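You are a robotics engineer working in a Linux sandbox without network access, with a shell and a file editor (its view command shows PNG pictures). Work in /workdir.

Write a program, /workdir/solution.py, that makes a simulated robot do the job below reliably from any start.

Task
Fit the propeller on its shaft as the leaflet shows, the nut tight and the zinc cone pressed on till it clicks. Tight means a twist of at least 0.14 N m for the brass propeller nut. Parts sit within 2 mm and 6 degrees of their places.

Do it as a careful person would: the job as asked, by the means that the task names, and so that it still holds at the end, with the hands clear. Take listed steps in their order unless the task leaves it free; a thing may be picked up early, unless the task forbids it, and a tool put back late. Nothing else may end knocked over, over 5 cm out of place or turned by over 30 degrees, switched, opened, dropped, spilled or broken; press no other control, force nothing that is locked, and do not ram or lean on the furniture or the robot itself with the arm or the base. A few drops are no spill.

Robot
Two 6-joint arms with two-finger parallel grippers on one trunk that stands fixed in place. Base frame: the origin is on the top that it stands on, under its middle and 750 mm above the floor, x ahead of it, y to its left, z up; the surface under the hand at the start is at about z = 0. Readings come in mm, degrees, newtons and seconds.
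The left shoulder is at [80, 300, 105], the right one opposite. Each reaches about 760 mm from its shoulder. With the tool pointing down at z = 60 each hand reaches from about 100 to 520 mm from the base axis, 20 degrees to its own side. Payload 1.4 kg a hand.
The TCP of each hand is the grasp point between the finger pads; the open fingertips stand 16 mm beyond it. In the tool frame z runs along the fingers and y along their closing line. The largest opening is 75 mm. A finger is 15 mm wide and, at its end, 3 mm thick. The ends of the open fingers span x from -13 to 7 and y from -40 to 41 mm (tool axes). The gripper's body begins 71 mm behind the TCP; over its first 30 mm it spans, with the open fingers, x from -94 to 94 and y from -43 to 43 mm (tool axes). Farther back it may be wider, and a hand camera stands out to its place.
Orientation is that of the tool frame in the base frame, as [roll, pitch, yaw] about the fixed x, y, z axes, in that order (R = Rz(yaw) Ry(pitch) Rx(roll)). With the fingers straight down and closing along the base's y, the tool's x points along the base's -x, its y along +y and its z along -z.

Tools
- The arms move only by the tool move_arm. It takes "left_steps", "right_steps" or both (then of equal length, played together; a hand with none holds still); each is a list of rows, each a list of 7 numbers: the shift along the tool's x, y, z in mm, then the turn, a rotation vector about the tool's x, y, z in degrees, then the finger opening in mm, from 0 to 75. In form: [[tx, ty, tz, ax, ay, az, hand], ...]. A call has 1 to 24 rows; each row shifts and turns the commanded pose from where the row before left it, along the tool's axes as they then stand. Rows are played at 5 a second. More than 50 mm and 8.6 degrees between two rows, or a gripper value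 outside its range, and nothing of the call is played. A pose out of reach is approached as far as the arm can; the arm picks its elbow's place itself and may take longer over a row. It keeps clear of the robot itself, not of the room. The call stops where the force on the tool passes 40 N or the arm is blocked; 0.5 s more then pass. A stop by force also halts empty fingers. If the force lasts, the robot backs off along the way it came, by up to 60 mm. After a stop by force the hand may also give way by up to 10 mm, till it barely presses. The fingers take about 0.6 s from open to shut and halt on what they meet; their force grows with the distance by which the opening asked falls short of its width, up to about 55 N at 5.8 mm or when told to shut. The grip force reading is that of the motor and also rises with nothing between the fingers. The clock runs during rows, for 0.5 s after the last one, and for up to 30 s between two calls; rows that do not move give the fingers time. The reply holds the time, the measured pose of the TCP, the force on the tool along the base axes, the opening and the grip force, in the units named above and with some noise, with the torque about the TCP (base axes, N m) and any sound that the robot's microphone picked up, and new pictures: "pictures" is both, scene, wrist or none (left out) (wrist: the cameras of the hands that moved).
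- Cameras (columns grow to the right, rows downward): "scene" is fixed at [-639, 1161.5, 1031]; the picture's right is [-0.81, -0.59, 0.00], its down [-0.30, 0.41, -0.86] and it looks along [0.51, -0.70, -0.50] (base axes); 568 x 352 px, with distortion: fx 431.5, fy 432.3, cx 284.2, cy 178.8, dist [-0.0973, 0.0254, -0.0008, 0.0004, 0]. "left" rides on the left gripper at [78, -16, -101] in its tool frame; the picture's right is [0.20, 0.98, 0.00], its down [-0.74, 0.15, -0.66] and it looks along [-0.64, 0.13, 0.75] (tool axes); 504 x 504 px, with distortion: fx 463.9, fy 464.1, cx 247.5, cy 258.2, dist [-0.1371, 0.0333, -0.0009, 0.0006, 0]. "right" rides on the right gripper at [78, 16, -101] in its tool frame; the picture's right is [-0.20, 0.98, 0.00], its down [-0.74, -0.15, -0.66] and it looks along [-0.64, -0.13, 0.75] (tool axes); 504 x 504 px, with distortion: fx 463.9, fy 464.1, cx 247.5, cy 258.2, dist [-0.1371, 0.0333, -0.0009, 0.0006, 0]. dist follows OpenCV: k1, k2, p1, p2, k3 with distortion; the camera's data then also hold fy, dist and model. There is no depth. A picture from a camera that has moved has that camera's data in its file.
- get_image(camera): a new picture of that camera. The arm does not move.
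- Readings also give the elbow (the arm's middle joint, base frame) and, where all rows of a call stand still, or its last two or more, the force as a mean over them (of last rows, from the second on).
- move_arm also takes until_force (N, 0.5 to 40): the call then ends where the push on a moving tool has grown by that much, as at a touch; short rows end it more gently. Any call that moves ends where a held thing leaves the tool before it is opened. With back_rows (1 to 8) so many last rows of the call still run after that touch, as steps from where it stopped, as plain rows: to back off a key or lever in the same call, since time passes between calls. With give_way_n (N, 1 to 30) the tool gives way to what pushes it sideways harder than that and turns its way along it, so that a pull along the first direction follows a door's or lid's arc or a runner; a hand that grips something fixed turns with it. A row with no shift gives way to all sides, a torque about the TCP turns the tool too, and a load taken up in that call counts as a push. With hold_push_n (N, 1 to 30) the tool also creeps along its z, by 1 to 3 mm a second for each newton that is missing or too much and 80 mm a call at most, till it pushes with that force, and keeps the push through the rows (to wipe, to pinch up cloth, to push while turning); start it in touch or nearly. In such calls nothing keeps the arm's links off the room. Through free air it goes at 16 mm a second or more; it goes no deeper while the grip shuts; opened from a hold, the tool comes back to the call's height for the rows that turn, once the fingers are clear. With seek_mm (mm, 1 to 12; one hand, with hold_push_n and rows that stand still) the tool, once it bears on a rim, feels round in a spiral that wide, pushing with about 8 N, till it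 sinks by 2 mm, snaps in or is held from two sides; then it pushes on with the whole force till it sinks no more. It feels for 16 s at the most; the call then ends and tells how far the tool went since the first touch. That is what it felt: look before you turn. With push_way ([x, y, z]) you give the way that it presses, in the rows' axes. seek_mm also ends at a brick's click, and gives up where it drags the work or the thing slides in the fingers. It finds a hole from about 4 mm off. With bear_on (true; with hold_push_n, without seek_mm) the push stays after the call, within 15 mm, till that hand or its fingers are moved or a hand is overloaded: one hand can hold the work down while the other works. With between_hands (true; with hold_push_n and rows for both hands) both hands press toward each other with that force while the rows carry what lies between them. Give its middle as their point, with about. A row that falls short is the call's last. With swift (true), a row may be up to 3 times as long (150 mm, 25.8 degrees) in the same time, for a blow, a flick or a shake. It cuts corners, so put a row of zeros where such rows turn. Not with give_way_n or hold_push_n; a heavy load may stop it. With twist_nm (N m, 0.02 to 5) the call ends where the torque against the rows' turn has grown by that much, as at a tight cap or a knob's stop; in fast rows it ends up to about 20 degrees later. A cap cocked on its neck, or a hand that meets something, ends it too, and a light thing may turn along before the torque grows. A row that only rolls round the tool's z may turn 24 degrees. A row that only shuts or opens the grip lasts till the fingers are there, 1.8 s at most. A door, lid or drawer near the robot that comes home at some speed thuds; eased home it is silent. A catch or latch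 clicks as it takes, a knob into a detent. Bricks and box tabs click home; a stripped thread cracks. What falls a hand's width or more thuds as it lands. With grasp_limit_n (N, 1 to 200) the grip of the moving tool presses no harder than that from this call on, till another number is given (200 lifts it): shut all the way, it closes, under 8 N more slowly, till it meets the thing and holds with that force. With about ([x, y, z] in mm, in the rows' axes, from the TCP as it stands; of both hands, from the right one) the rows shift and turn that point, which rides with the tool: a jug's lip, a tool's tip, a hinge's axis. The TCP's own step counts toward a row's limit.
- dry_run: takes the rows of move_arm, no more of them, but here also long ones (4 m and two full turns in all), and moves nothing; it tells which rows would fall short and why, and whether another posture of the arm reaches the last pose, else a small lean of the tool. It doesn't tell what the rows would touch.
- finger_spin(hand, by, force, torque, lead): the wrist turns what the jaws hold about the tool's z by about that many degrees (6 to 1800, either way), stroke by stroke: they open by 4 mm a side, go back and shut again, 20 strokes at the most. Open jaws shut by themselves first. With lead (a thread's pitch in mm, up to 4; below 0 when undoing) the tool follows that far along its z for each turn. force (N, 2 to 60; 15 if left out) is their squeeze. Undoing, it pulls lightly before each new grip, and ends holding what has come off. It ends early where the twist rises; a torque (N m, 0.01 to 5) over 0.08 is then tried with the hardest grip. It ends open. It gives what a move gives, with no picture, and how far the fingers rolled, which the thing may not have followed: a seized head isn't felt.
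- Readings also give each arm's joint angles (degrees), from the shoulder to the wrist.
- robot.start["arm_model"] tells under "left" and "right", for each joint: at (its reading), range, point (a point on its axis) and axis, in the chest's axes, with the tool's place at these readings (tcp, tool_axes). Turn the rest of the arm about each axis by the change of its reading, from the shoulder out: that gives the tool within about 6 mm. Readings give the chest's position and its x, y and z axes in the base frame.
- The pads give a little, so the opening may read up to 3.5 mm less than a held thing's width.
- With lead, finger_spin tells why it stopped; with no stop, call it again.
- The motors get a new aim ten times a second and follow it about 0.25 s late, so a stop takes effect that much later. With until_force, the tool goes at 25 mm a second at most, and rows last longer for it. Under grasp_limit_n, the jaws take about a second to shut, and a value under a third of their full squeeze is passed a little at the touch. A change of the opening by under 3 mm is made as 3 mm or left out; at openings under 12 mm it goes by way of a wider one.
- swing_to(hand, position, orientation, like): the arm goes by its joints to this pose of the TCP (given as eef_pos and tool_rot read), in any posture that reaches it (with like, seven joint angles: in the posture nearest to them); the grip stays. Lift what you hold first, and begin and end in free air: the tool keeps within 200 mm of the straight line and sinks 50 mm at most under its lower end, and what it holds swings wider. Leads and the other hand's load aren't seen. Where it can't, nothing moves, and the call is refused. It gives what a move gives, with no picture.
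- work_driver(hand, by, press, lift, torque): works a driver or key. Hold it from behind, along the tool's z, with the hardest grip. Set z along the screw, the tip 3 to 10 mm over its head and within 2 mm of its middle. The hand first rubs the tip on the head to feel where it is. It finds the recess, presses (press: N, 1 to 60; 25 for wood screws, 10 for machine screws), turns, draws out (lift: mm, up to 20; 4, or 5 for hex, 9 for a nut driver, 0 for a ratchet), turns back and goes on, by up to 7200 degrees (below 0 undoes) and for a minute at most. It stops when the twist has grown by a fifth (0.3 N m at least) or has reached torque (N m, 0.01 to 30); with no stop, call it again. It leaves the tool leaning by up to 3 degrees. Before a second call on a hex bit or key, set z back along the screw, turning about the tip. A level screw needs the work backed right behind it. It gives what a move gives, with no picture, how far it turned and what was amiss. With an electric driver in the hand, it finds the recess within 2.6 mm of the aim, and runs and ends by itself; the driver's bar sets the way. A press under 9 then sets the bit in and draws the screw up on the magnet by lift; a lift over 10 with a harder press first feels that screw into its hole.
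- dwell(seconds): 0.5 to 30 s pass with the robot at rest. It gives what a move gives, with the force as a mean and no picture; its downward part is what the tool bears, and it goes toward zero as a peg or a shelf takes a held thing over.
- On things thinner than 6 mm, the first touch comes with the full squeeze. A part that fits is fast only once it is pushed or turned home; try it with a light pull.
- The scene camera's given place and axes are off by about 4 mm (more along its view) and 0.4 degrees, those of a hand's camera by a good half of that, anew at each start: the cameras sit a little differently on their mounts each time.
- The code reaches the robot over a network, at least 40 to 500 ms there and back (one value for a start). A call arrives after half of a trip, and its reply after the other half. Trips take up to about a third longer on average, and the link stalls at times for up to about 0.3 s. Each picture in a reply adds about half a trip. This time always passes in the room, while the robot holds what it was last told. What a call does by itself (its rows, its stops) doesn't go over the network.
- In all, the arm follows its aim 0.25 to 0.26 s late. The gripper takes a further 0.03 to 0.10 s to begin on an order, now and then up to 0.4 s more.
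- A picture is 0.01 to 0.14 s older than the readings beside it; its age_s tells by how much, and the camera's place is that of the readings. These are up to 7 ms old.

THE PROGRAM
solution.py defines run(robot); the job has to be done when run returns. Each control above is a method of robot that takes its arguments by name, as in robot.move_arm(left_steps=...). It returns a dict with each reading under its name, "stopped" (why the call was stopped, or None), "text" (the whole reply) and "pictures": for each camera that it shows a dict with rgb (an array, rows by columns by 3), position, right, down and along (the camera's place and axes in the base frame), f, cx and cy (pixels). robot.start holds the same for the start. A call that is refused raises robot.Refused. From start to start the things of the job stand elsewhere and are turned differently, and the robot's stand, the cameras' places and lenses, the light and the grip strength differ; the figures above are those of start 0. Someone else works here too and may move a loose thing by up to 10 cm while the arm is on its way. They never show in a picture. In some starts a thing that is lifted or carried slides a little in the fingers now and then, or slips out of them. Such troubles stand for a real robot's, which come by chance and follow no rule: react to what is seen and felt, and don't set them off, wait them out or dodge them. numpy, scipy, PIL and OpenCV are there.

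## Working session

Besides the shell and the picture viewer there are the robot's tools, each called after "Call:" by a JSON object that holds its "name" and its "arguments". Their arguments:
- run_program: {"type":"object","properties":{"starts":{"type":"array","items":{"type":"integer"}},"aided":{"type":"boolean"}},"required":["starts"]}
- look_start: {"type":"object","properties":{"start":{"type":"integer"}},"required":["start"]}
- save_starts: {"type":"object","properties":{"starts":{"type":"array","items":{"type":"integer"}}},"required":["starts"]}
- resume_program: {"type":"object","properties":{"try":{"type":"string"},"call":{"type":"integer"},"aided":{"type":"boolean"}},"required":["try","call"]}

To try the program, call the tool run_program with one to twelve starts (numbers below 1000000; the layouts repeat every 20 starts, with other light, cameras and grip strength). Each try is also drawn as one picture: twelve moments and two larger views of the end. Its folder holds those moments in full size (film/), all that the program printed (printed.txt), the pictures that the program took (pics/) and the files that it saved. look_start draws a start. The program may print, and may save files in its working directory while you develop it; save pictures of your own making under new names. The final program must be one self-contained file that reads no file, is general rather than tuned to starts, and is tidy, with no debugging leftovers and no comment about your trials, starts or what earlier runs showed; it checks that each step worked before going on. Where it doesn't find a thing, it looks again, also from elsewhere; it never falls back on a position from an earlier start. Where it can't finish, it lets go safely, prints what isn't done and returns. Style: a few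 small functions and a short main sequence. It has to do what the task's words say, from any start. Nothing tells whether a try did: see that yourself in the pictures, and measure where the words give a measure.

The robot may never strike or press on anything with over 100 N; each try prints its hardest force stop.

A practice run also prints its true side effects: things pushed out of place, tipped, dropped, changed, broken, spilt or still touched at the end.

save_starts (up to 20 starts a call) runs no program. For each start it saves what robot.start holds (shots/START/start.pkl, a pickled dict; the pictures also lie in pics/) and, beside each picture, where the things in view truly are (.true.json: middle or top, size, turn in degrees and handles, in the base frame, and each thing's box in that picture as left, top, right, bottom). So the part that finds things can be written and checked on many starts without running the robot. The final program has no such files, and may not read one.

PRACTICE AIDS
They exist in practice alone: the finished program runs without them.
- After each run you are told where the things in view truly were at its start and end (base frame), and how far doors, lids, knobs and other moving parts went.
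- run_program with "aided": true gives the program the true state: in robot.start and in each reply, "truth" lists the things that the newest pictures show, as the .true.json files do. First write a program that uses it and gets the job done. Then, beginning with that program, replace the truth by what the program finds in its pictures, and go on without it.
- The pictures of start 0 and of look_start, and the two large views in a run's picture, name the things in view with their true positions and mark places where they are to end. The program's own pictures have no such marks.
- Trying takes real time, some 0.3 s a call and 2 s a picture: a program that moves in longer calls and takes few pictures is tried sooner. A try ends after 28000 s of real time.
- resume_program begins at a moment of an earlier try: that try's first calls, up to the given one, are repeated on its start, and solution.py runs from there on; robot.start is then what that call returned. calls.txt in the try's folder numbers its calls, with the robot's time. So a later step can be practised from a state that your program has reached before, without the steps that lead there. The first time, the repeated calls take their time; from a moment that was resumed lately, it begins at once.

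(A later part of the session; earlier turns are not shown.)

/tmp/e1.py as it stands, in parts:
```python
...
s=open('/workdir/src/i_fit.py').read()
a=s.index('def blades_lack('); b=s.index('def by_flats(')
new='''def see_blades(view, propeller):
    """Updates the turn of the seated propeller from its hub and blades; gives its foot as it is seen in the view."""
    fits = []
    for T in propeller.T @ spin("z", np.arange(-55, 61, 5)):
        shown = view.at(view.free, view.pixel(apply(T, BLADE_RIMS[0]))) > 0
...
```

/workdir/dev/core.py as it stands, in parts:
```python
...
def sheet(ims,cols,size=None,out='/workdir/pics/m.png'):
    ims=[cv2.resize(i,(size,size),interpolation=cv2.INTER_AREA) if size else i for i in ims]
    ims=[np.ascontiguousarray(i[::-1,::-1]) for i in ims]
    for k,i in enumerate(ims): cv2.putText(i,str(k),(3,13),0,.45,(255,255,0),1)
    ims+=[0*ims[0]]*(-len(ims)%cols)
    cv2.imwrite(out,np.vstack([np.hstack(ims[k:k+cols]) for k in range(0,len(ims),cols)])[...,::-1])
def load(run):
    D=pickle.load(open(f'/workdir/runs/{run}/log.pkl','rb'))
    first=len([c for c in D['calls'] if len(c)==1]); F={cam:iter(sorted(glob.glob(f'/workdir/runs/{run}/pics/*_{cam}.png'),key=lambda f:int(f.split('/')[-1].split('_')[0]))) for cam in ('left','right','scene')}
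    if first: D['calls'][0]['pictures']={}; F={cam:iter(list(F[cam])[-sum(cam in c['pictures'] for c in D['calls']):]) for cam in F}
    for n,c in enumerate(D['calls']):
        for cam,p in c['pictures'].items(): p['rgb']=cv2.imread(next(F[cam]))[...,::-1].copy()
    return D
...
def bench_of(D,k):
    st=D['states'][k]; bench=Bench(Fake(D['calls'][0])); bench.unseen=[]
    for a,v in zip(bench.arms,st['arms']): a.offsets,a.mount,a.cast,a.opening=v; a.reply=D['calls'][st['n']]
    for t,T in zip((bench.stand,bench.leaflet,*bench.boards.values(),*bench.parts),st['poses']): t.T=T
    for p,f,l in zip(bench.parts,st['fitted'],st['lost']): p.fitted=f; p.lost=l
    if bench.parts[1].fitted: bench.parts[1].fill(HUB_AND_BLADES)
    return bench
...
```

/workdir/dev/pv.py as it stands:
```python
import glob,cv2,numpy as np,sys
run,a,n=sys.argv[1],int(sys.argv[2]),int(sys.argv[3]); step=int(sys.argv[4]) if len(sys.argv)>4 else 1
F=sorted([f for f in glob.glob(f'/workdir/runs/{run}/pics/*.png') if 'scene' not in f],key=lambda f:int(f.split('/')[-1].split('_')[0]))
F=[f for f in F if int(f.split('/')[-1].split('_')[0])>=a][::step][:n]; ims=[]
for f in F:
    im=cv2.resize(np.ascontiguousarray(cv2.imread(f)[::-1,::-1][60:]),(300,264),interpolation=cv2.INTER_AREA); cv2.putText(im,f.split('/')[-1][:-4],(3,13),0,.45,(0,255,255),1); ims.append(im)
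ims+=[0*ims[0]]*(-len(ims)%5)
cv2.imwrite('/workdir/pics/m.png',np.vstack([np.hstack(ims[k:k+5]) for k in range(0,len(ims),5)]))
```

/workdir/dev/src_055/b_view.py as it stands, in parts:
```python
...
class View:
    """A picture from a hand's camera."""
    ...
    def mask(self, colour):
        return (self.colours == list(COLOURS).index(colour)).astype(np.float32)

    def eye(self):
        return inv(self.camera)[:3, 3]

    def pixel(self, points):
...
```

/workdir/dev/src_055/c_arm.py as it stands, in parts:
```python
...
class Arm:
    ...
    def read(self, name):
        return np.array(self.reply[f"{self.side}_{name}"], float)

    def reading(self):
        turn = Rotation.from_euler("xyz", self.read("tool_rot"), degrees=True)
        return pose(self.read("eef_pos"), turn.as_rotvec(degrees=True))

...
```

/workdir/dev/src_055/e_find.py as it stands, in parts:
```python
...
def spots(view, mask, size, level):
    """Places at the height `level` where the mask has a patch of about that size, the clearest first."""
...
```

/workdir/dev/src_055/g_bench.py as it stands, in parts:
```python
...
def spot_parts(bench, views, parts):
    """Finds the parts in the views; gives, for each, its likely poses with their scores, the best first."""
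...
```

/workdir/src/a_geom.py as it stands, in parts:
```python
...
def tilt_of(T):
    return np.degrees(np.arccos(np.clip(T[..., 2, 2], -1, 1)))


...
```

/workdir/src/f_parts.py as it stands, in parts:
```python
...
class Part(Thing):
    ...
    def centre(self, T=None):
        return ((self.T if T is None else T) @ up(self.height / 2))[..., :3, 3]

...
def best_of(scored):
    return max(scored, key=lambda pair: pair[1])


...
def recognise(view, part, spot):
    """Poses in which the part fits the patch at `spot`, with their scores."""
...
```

```bash
cd /workdir && grep -B1 "blades score 0.2" runs/061_start154/log.txt | grep "#" | cut -c1-12; N=$(grep -B1 "blades score 0.2" runs/061_start154/log.txt | grep "#" | awk '{print substr($1,2)}' | head -1); python3 dev/see.py 061_start154 $N 500; cp pics/m.png pics/m2.png; python3 dev/pv.py 060_start152 120 25 3; grep -h "until_force': 12}" runs/0[45]*/log.txt | awk '{n=substr($4,2)+0; if(n<15 && $0 ~ /stopped/) print}' | cut -c1-220
```

```text
  #108 t219.
  #115 t227.
  #122 t236.
  #693 t1118.8 r n12 d[ 2.4 -0.3  4.4  0.  -0.   0. ] w0 {'until_force': 12} -> [158.2, -69.5, 173.8] F [-0.9, -0.6, 3.1] M [0.0, -0.02, 0.01] w 31.0 g 60.1 stopped in row 11 (right hand): the force on the tool changed b
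```

View /workdir/pics/m2.png

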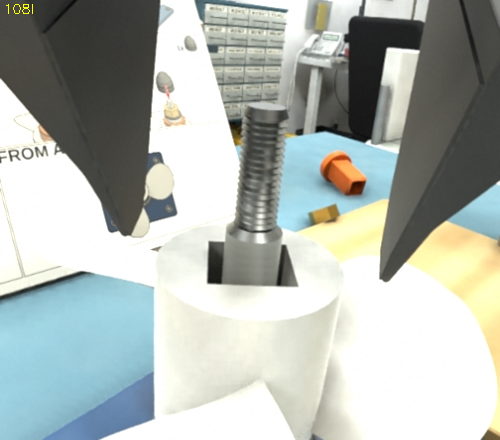

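View /workdir/pics/m.png

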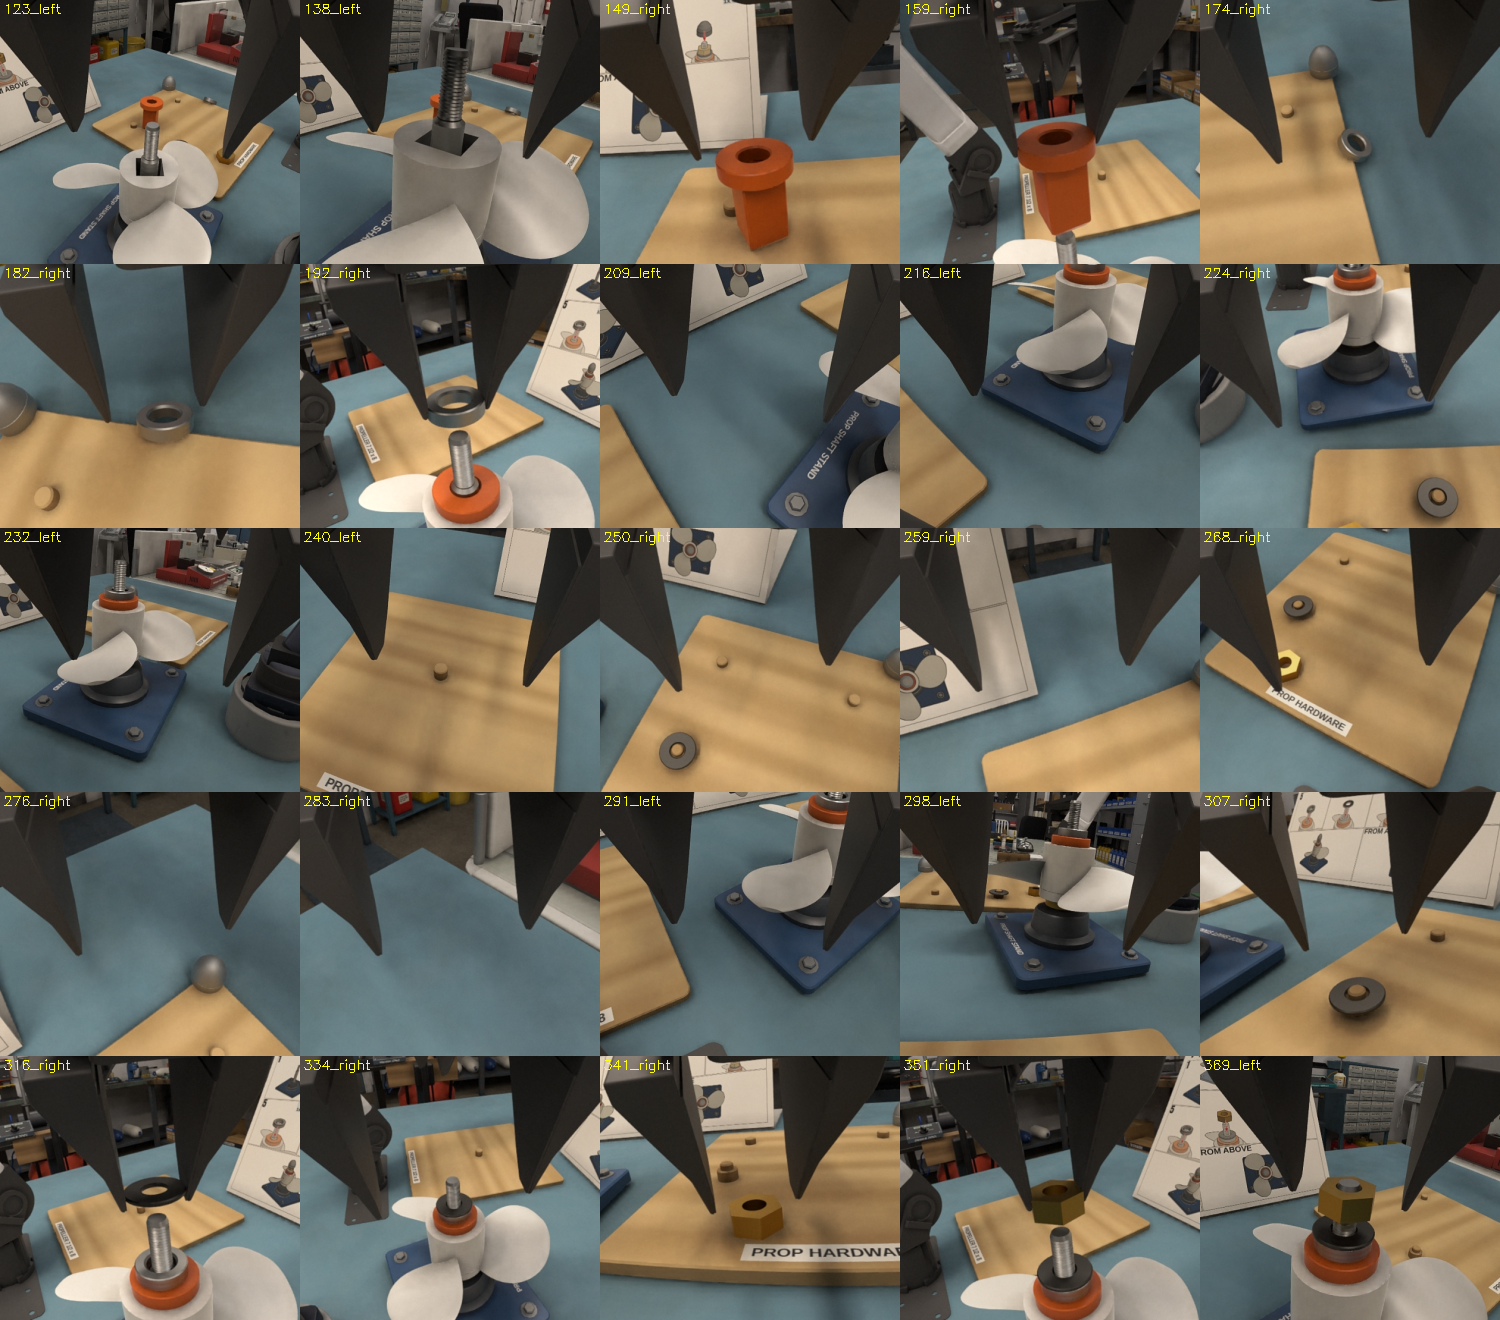

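```bash
cd /workdir && grep "lock washer" runs/061_start152/log.txt | head -8; cat runs/060_start152/pics/250_right.json | head -c 900; echo; ls runs/060_start152/pics | sort -n | grep png | tr '\n' ' ' | cut -c1-1800
```

```text
== lock washer
   track lock washer [ 235.2 -110.8   11.6] tilt 4 score 0.69
   plan lock washer seat_for 286 cost 2.5 ('pitch 30', array([0., 0., 2.]), array([ 48.6, -17.1, 144.1,  19.7,  -2.7,  -2.7]))
   track lock washer [ 230.2 -115.7   19.1] tilt 1 score 0.60
   track lock washer [ 229.6 -114.9   19.3] tilt 1 score 0.57
   in hand lock washer [ 0.2 -0.9  0.9  0.2  0.5 -0.7] score 0.65
   in hand lock washer [-0.3 -0.1  0.4 -0.1 -0.1  0.3] score 0.63
   aim lock washer [ -1.    1.3 175.4] yaw 70 true [ -1.    1.  174.8] tilt 1 yaw -72.0
{"position": [191.1, -178.0, 253.6], "right": [-0.283, 0.9591, 0.0009], "down": [0.7357, 0.2165, 0.6418], "along": [0.6154, 0.1823, -0.7668], "f": 463.9, "cx": 247.5, "cy": 258.2, "fy": 464.1, "dist": [-0.1371, 0.0333, -0.0009, 0.0006, 0], "model": "radial", "age_s": 0.021}
000_left.png 000_right.png 000_scene.png 006_left.png 009_left.png 011_left.png 014_left.png 016_left.png 019_left.png 021_left.png 024_left.png 028_right.png 030_right.png 033_right.png 035_right.png 038_right.png 041_right.png 043_right.png 046_right.png 048_right.png 051_right.png 053_right.png 056_right.png 060_right.png 062_right.png 067_right.png 071_right.png 073_right.png 088_right.png 091_left.png 095_left.png 097_left.png 102_left.png 107_left.png 109_left.png 123_left.png 126_left.png 129_left.png 138_left.png 144_right.png 147_right.png 149_right.png 154_right.png 157_right.png 159_right.png 169_right.png 172_right.png 174_right.png 176_right.png 179_right.png 182_right.png 186_right.png 189_right.png 192_right.png 204_right.png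 206_right.png 209_left.png 212_left.png 214_left.png 216_left.png 218_left.png 220_left.png 224_right.png 227_left.png 229_left.png 232_left.png 235_right.png 238_left.png 240_left.png 244_right.png 247_left.png 250_right.png 254_left.png 256_left.png 259_right.png 262_left.png 264_left.png 268_right.png 270_right.png 273_left.png 276_right.png 278_right.png 281_right.png 283_right.png 287_left.png 289_left.png 291_left.png 294_left.png 296_left.png 298_left.png 301_right.png 303_right.png 307_right.png 309_right.png 313_right.png 316_right.png 318_right.png 332_right.png 334_right.png 336_right.png 339_right.png 341_right.png 346_right.png 349_right.png 351_right.png 362_right.png 364_right.png 369_left.png 391_left.png 413_left.png 435_left.png 457_left.png 478_left.png 500_left.png 522_left.png 544_left.png 566_left.png 577_left.png 583_left.png 588_right.png 590_right.png 593_right.png 596_right.png 600_right.png 604_right.png 606_right.png 608_right.png 610_right.png 612_right.png 615_right.png 617_right.png 621_right.png 629_ri
```

```bash
cd /workdir && cat > dev/replay.py <<'EOF'
exec(open('/workdir/dev/core.py').read())
def campose(p):
    T=np.eye(4); T[:3,:3]=Rotation.from_matrix(np.array([p['right'],p['down'],p['along']]).T).as_matrix(); T[:3,3]=p['position']; return T
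def view_from(bench,D,run,name,width=75):
    side=name.split('_')[1]; arm=getattr(bench,side); arm.reply=D['calls'][0]
    M=inv(arm.reading())@campose(D['calls'][0]['pictures'][side])
    p=json.load(open(f'/workdir/runs/{run}/pics/{name}.json')); p['rgb']=cv2.imread(f'/workdir/runs/{run}/pics/{name}.png')[...,::-1].copy()
    H=campose(p)@inv(M)
    arm.reply={side+'_eef_pos':H[:3,3],side+'_tool_rot':Rotation.from_matrix(H[:3,:3]).as_euler('xyz',degrees=True),side+'_gripper_width':width}
    return View(p,arm)
EOF
cat > dev/lw1.py <<'EOF'
exec(open('/workdir/dev/replay.py').read())
D=load('061_start152'); bench=bench_of(D,4); part=bench.parts[4]; ims=[]
print([a.cast for a in bench.arms])
for name in '041_right 043_right 046_right 048_right 224_right 235_right 244_right 250_right 268_right 301_right'.split():
    v=view_from(bench,D,'060_start152',name)
    S=spots(v,v.mask(part.colour),part.size,9+part.height/3)
    near=[(k,s) for k,s in enumerate(S) if norm(s[:2]-[232,-112])<30]
    print(name,len(S),near,[(round(sc,2),part.centre(T),round(tilt_of(T))) for k,s in near for T,sc in [best_of(recognise(v,part,s))]],'|',[(part.centre(T),round(sc,2)) for T,sc in spot_parts(bench,[v],[part])[part]])
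    x,y=np.int32(np.clip(v.pixel([[232,-112,18]])[0],60,440)); pal=np.uint8([[0,160,160],[200,150,80],[0,0,200],[200,200,200],[255,255,0],[255,80,0]])
    ims+=[cv2.resize(i[y-60:y+60,x-60:x+60],(150,150)) for i in (v.rgb,pal[v.colours])]
sheet(ims,10)
EOF
python3 dev/lw1.py
```

```text
[array([ 0.02, -0.01]), array([ 0.02, -0.01])]
041_right 7 [] [] | [(array([ 276.11, -314.09,    7.53]), np.float64(0.3))]
043_right 3 [] [] | [(array([ 275.21, -312.95,    7.6 ]), np.float64(0.33))]
046_right 7 [(4, array([ 234.  , -112.  ,    9.83]))] [(np.float64(0.7), array([ 239.81, -111.  ,    6.64]), 5)] | [(array([ 239.81, -111.  ,    6.64]), np.float64(0.66)), (array([ 139.63, -156.94,    9.56]), np.float64(0.29))]
048_right 6 [(5, array([ 242.  , -110.  ,    9.83]))] [(np.float64(0.29), array([ 233.93, -112.81,    6.01]), 23)] | [(array([ 233.93, -112.81,    6.01]), np.float64(0.28))]
224_right 15 [(0, array([ 238.  , -110.  ,    9.83]))] [(np.float64(0.68), array([ 236.72, -110.74,   11.15]), 3)] | [(array([ 236.72, -110.74,   11.15]), np.float64(0.67))]
235_right 10 [(8, array([ 238.  , -108.  ,    9.83]))] [(np.float64(0.44), array([ 234.47, -112.87,    8.66]), 28)] | [(array([ 234.47, -112.87,    8.66]), np.float64(0.43))]
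244_right 6 [] [] | []
250_right 9 [(2, array([ 230.  , -114.  ,    9.83]))] [(np.float64(0.62), array([ 230.69, -112.41,   10.9 ]), 32)] | [(array([ 230.69, -112.41,   10.9 ]), np.float64(0.6))]
268_right 2 [(0, array([ 234.  , -110.  ,    9.83]))] [(np.float64(0.63), array([ 238.22, -105.82,    6.04]), 5)] | [(array([ 238.22, -105.82,    6.04]), np.float64(0.59))]
301_right 5 [(2, array([ 234.  , -112.  ,    9.83]))] [(np.float64(0.7), array([ 228.63, -113.36,   20.28]), 2)] | [(array([ 228.63, -113.36,   20.28]), np.float64(0.7)), (array([ 436.18, -121.62,    0.67]), np.float64(0.36))]
```

View /workdir/pics/m.png

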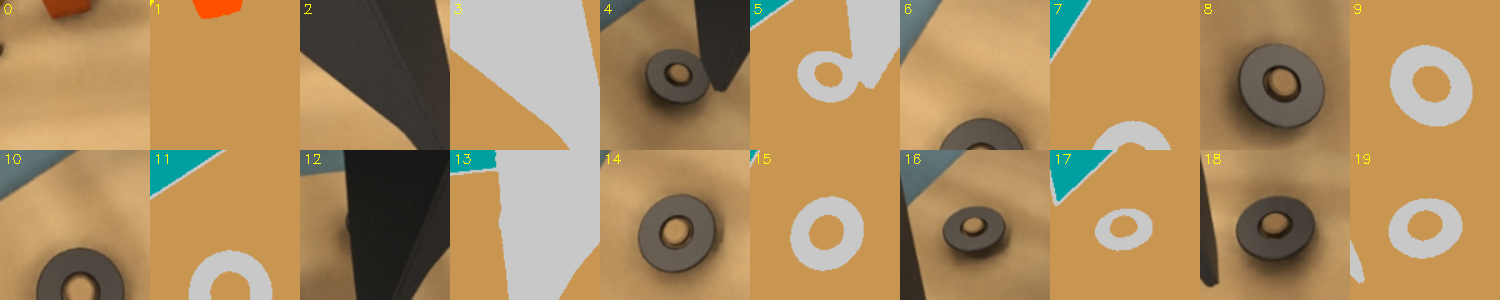

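```bash
cd /workdir && cat > dev/lw2.py <<'EOF'
exec(open('/workdir/dev/replay.py').read())
D=load('061_start152'); bench=bench_of(D,0); part=bench.parts[4]
names='028_right 030_right 033_right 035_right 038_right 041_right 043_right 046_right 048_right 051_right 053_right 224_right 250_right 268_right'.split()
for name in names:
    v=view_from(bench,D,'060_start152',name)
    print(name,{p.name:[(np.int32(p.centre(T)).tolist(),round(tilt_of(T)),round(float(sc),2)) for T,sc in spot_parts(bench,[v],[p])[p]] for p in bench.parts[3:5]+bench.parts[6:]})
EOF
python3 dev/lw2.py
```

```text
028_right {'spacer': [], 'lock washer': [], 'cone': [([298, 261, 32], 22, 0.26), ([231, 341, 17], 25, 0.26)]}
030_right {'spacer': [([210, 235, 10], 10, 0.31), ([225, 325, 25], 93, 0.25)], 'lock washer': [([209, 242, 13], 26, 0.32)], 'cone': [([232, 364, 23], 22, 0.37), ([295, 265, 29], 24, 0.26)]}
033_right {'spacer': [([228, 128, 12], 27, 0.28), ([166, 343, 9], 100, 0.27)], 'lock washer': [], 'cone': []}
035_right {'spacer': [([218, 243, 10], 27, 0.3)], 'lock washer': [([219, 247, 9], 9, 0.27)], 'cone': [([244, 346, 35], 2, 0.3), ([216, 224, 26], 0, 0.27), ([295, 267, 30], 22, 0.26)]}
038_right {'spacer': [([238, 328, 25], 18, 0.26), ([302, 286, 12], 22, 0.26)], 'lock washer': [([242, 344, 24], 18, 0.33)], 'cone': [([445, 113, 27], 34, 0.38)]}
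041_right {'spacer': [([273, -310, 6], 30, 0.49)], 'lock washer': [([276, -314, 7], 29, 0.3)], 'cone': [([380, -304, 20], 3, 0.6), ([268, -317, 25], 26, 0.32)]}
043_right {'spacer': [([271, -309, 7], 30, 0.47), ([131, -206, 18], 87, 0.28)], 'lock washer': [([275, -312, 7], 30, 0.33)], 'cone': []}
046_right {'spacer': [([228, -114, 18], 28, 0.37)], 'lock washer': [([239, -111, 6], 5, 0.66), ([139, -156, 9], 29, 0.29)], 'cone': [([228, -115, 20], 28, 0.42)]}
048_right {'spacer': [([239, -113, 14], 93, 0.26)], 'lock washer': [([233, -112, 6], 23, 0.28)], 'cone': [([231, -113, 20], 21, 0.37)]}
051_right {'spacer': [([273, -312, 6], 34, 0.57), ([231, -111, 12], 9, 0.37), ([439, -134, 18], 96, 0.25)], 'lock washer': [([231, -110, 8], 16, 0.59), ([272, -312, 8], 30, 0.29)], 'cone': [([229, -117, 25], 21, 0.63), ([380, -304, 21], 11, 0.58), ([273, -314, 26], 26, 0.29)]}
053_right {'spacer': [([270, -310, 5], 34, 0.56)], 'lock washer': [([270, -310, 12], 30, 0.34)], 'cone': [([379, -304, 17], 15, 0.56), ([265, -301, 21], 26, 0.39)]}
224_right {'spacer': [([235, -111, 16], 8, 0.4)], 'lock washer': [([236, -110, 11], 3, 0.67)], 'cone': [([234, -113, 23], 22, 0.62), ([107, 60, 30], 39, 0.3), ([133, 260, 26], 31, 0.27)]}
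250_right {'spacer': [([228, -115, 19], 8, 0.4)], 'lock washer': [([230, -112, 10], 32, 0.6)], 'cone': [([230, -116, 17], 24, 0.7), ([377, -304, 22], 21, 0.28)]}
268_right {'spacer': [([232, -112, 12], 26, 0.34)], 'lock washer': [([238, -105, 6], 5, 0.59)], 'cone': [([224, -120, 20], 40, 0.35)]}
```

```bash
cd /workdir; ls; ls src dev; wc -l src/*.py; cat final.sh build.sh
```

```text
__pycache__
build.sh
dev
final.sh
pics
runs
shots
solution.py
src
start0
dev:
absent.py
blade0.py
blade1.py
blade2.py
blade3.py
blade4.py
blade5.py
blade6.py
blade7.py
blade_fit.pkl
blades.pkl
boards.py
col1.py
core.py
crop.py
drop.py
ed.py
final_049.py
final_052.py
final_060.py
front.py
good_046.py
hand1.py
hand2.py
ih1.py
kin.py
l.sh
leaf.py
lg.sh
lib0.py
lib1.py
lw1.py
lw2.py
match.py
mc.py
mc2.py
mk.py
mont.py
moved.py
offs009.pkl
ov.py
plate.py
pv.py
pyaw.py
reach.py
rec.py
replay.py
res.py
rk.py
routes.py
see.py
sleeves.pkl
slips.py
src_055
standfits.pkl
stat.py
state.py
t1.py
t10.py
t2.py
t3.py
t4.py
t5.py
t6.py
t7.py
t8.py
t9.py
tr1.py
tr2.py
u1.py
u10.py
u2.py
u3.py
u4.py
u4r.py
u5.py
u6.py
u7.py
u8.py
u9.py
unc.py
v1.py
v2.py
v3.py
v4.py
vis.py
where.py
x_a.py
x_all.py
x_blade.py
x_cone.py
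x_hand.py
x_nut.py
x_res.py
x_seek.py
x_self.py
x_survey.py
x_survey2.py
yaws.py

src:
a_geom.py
b_view.py
c_arm.py
d_plan.py
e_find.py
f_parts.py
g_bench.py
h_take.py
i_fit.py
j_job.py
  202 src/a_geom.py
  213 src/b_view.py
  144 src/c_arm.py
   96 src/d_plan.py
   69 src/e_find.py
  121 src/f_parts.py
  182 src/g_bench.py
  294 src/h_take.py
  301 src/i_fit.py
   64 src/j_job.py
 1686 total
#!/bin/bash
cd /workdir; cat src/[a-y]_*.py | grep -v '#DEV$' > solution.py; python3 -m py_compile solution.py && wc -l solution.py
#!/bin/bash
# usage: build.sh extra files
cd /workdir; cat src/[a-y]_*.py "$@" > solution.py; python3 -m py_compile solution.py && wc -l solution.py
```

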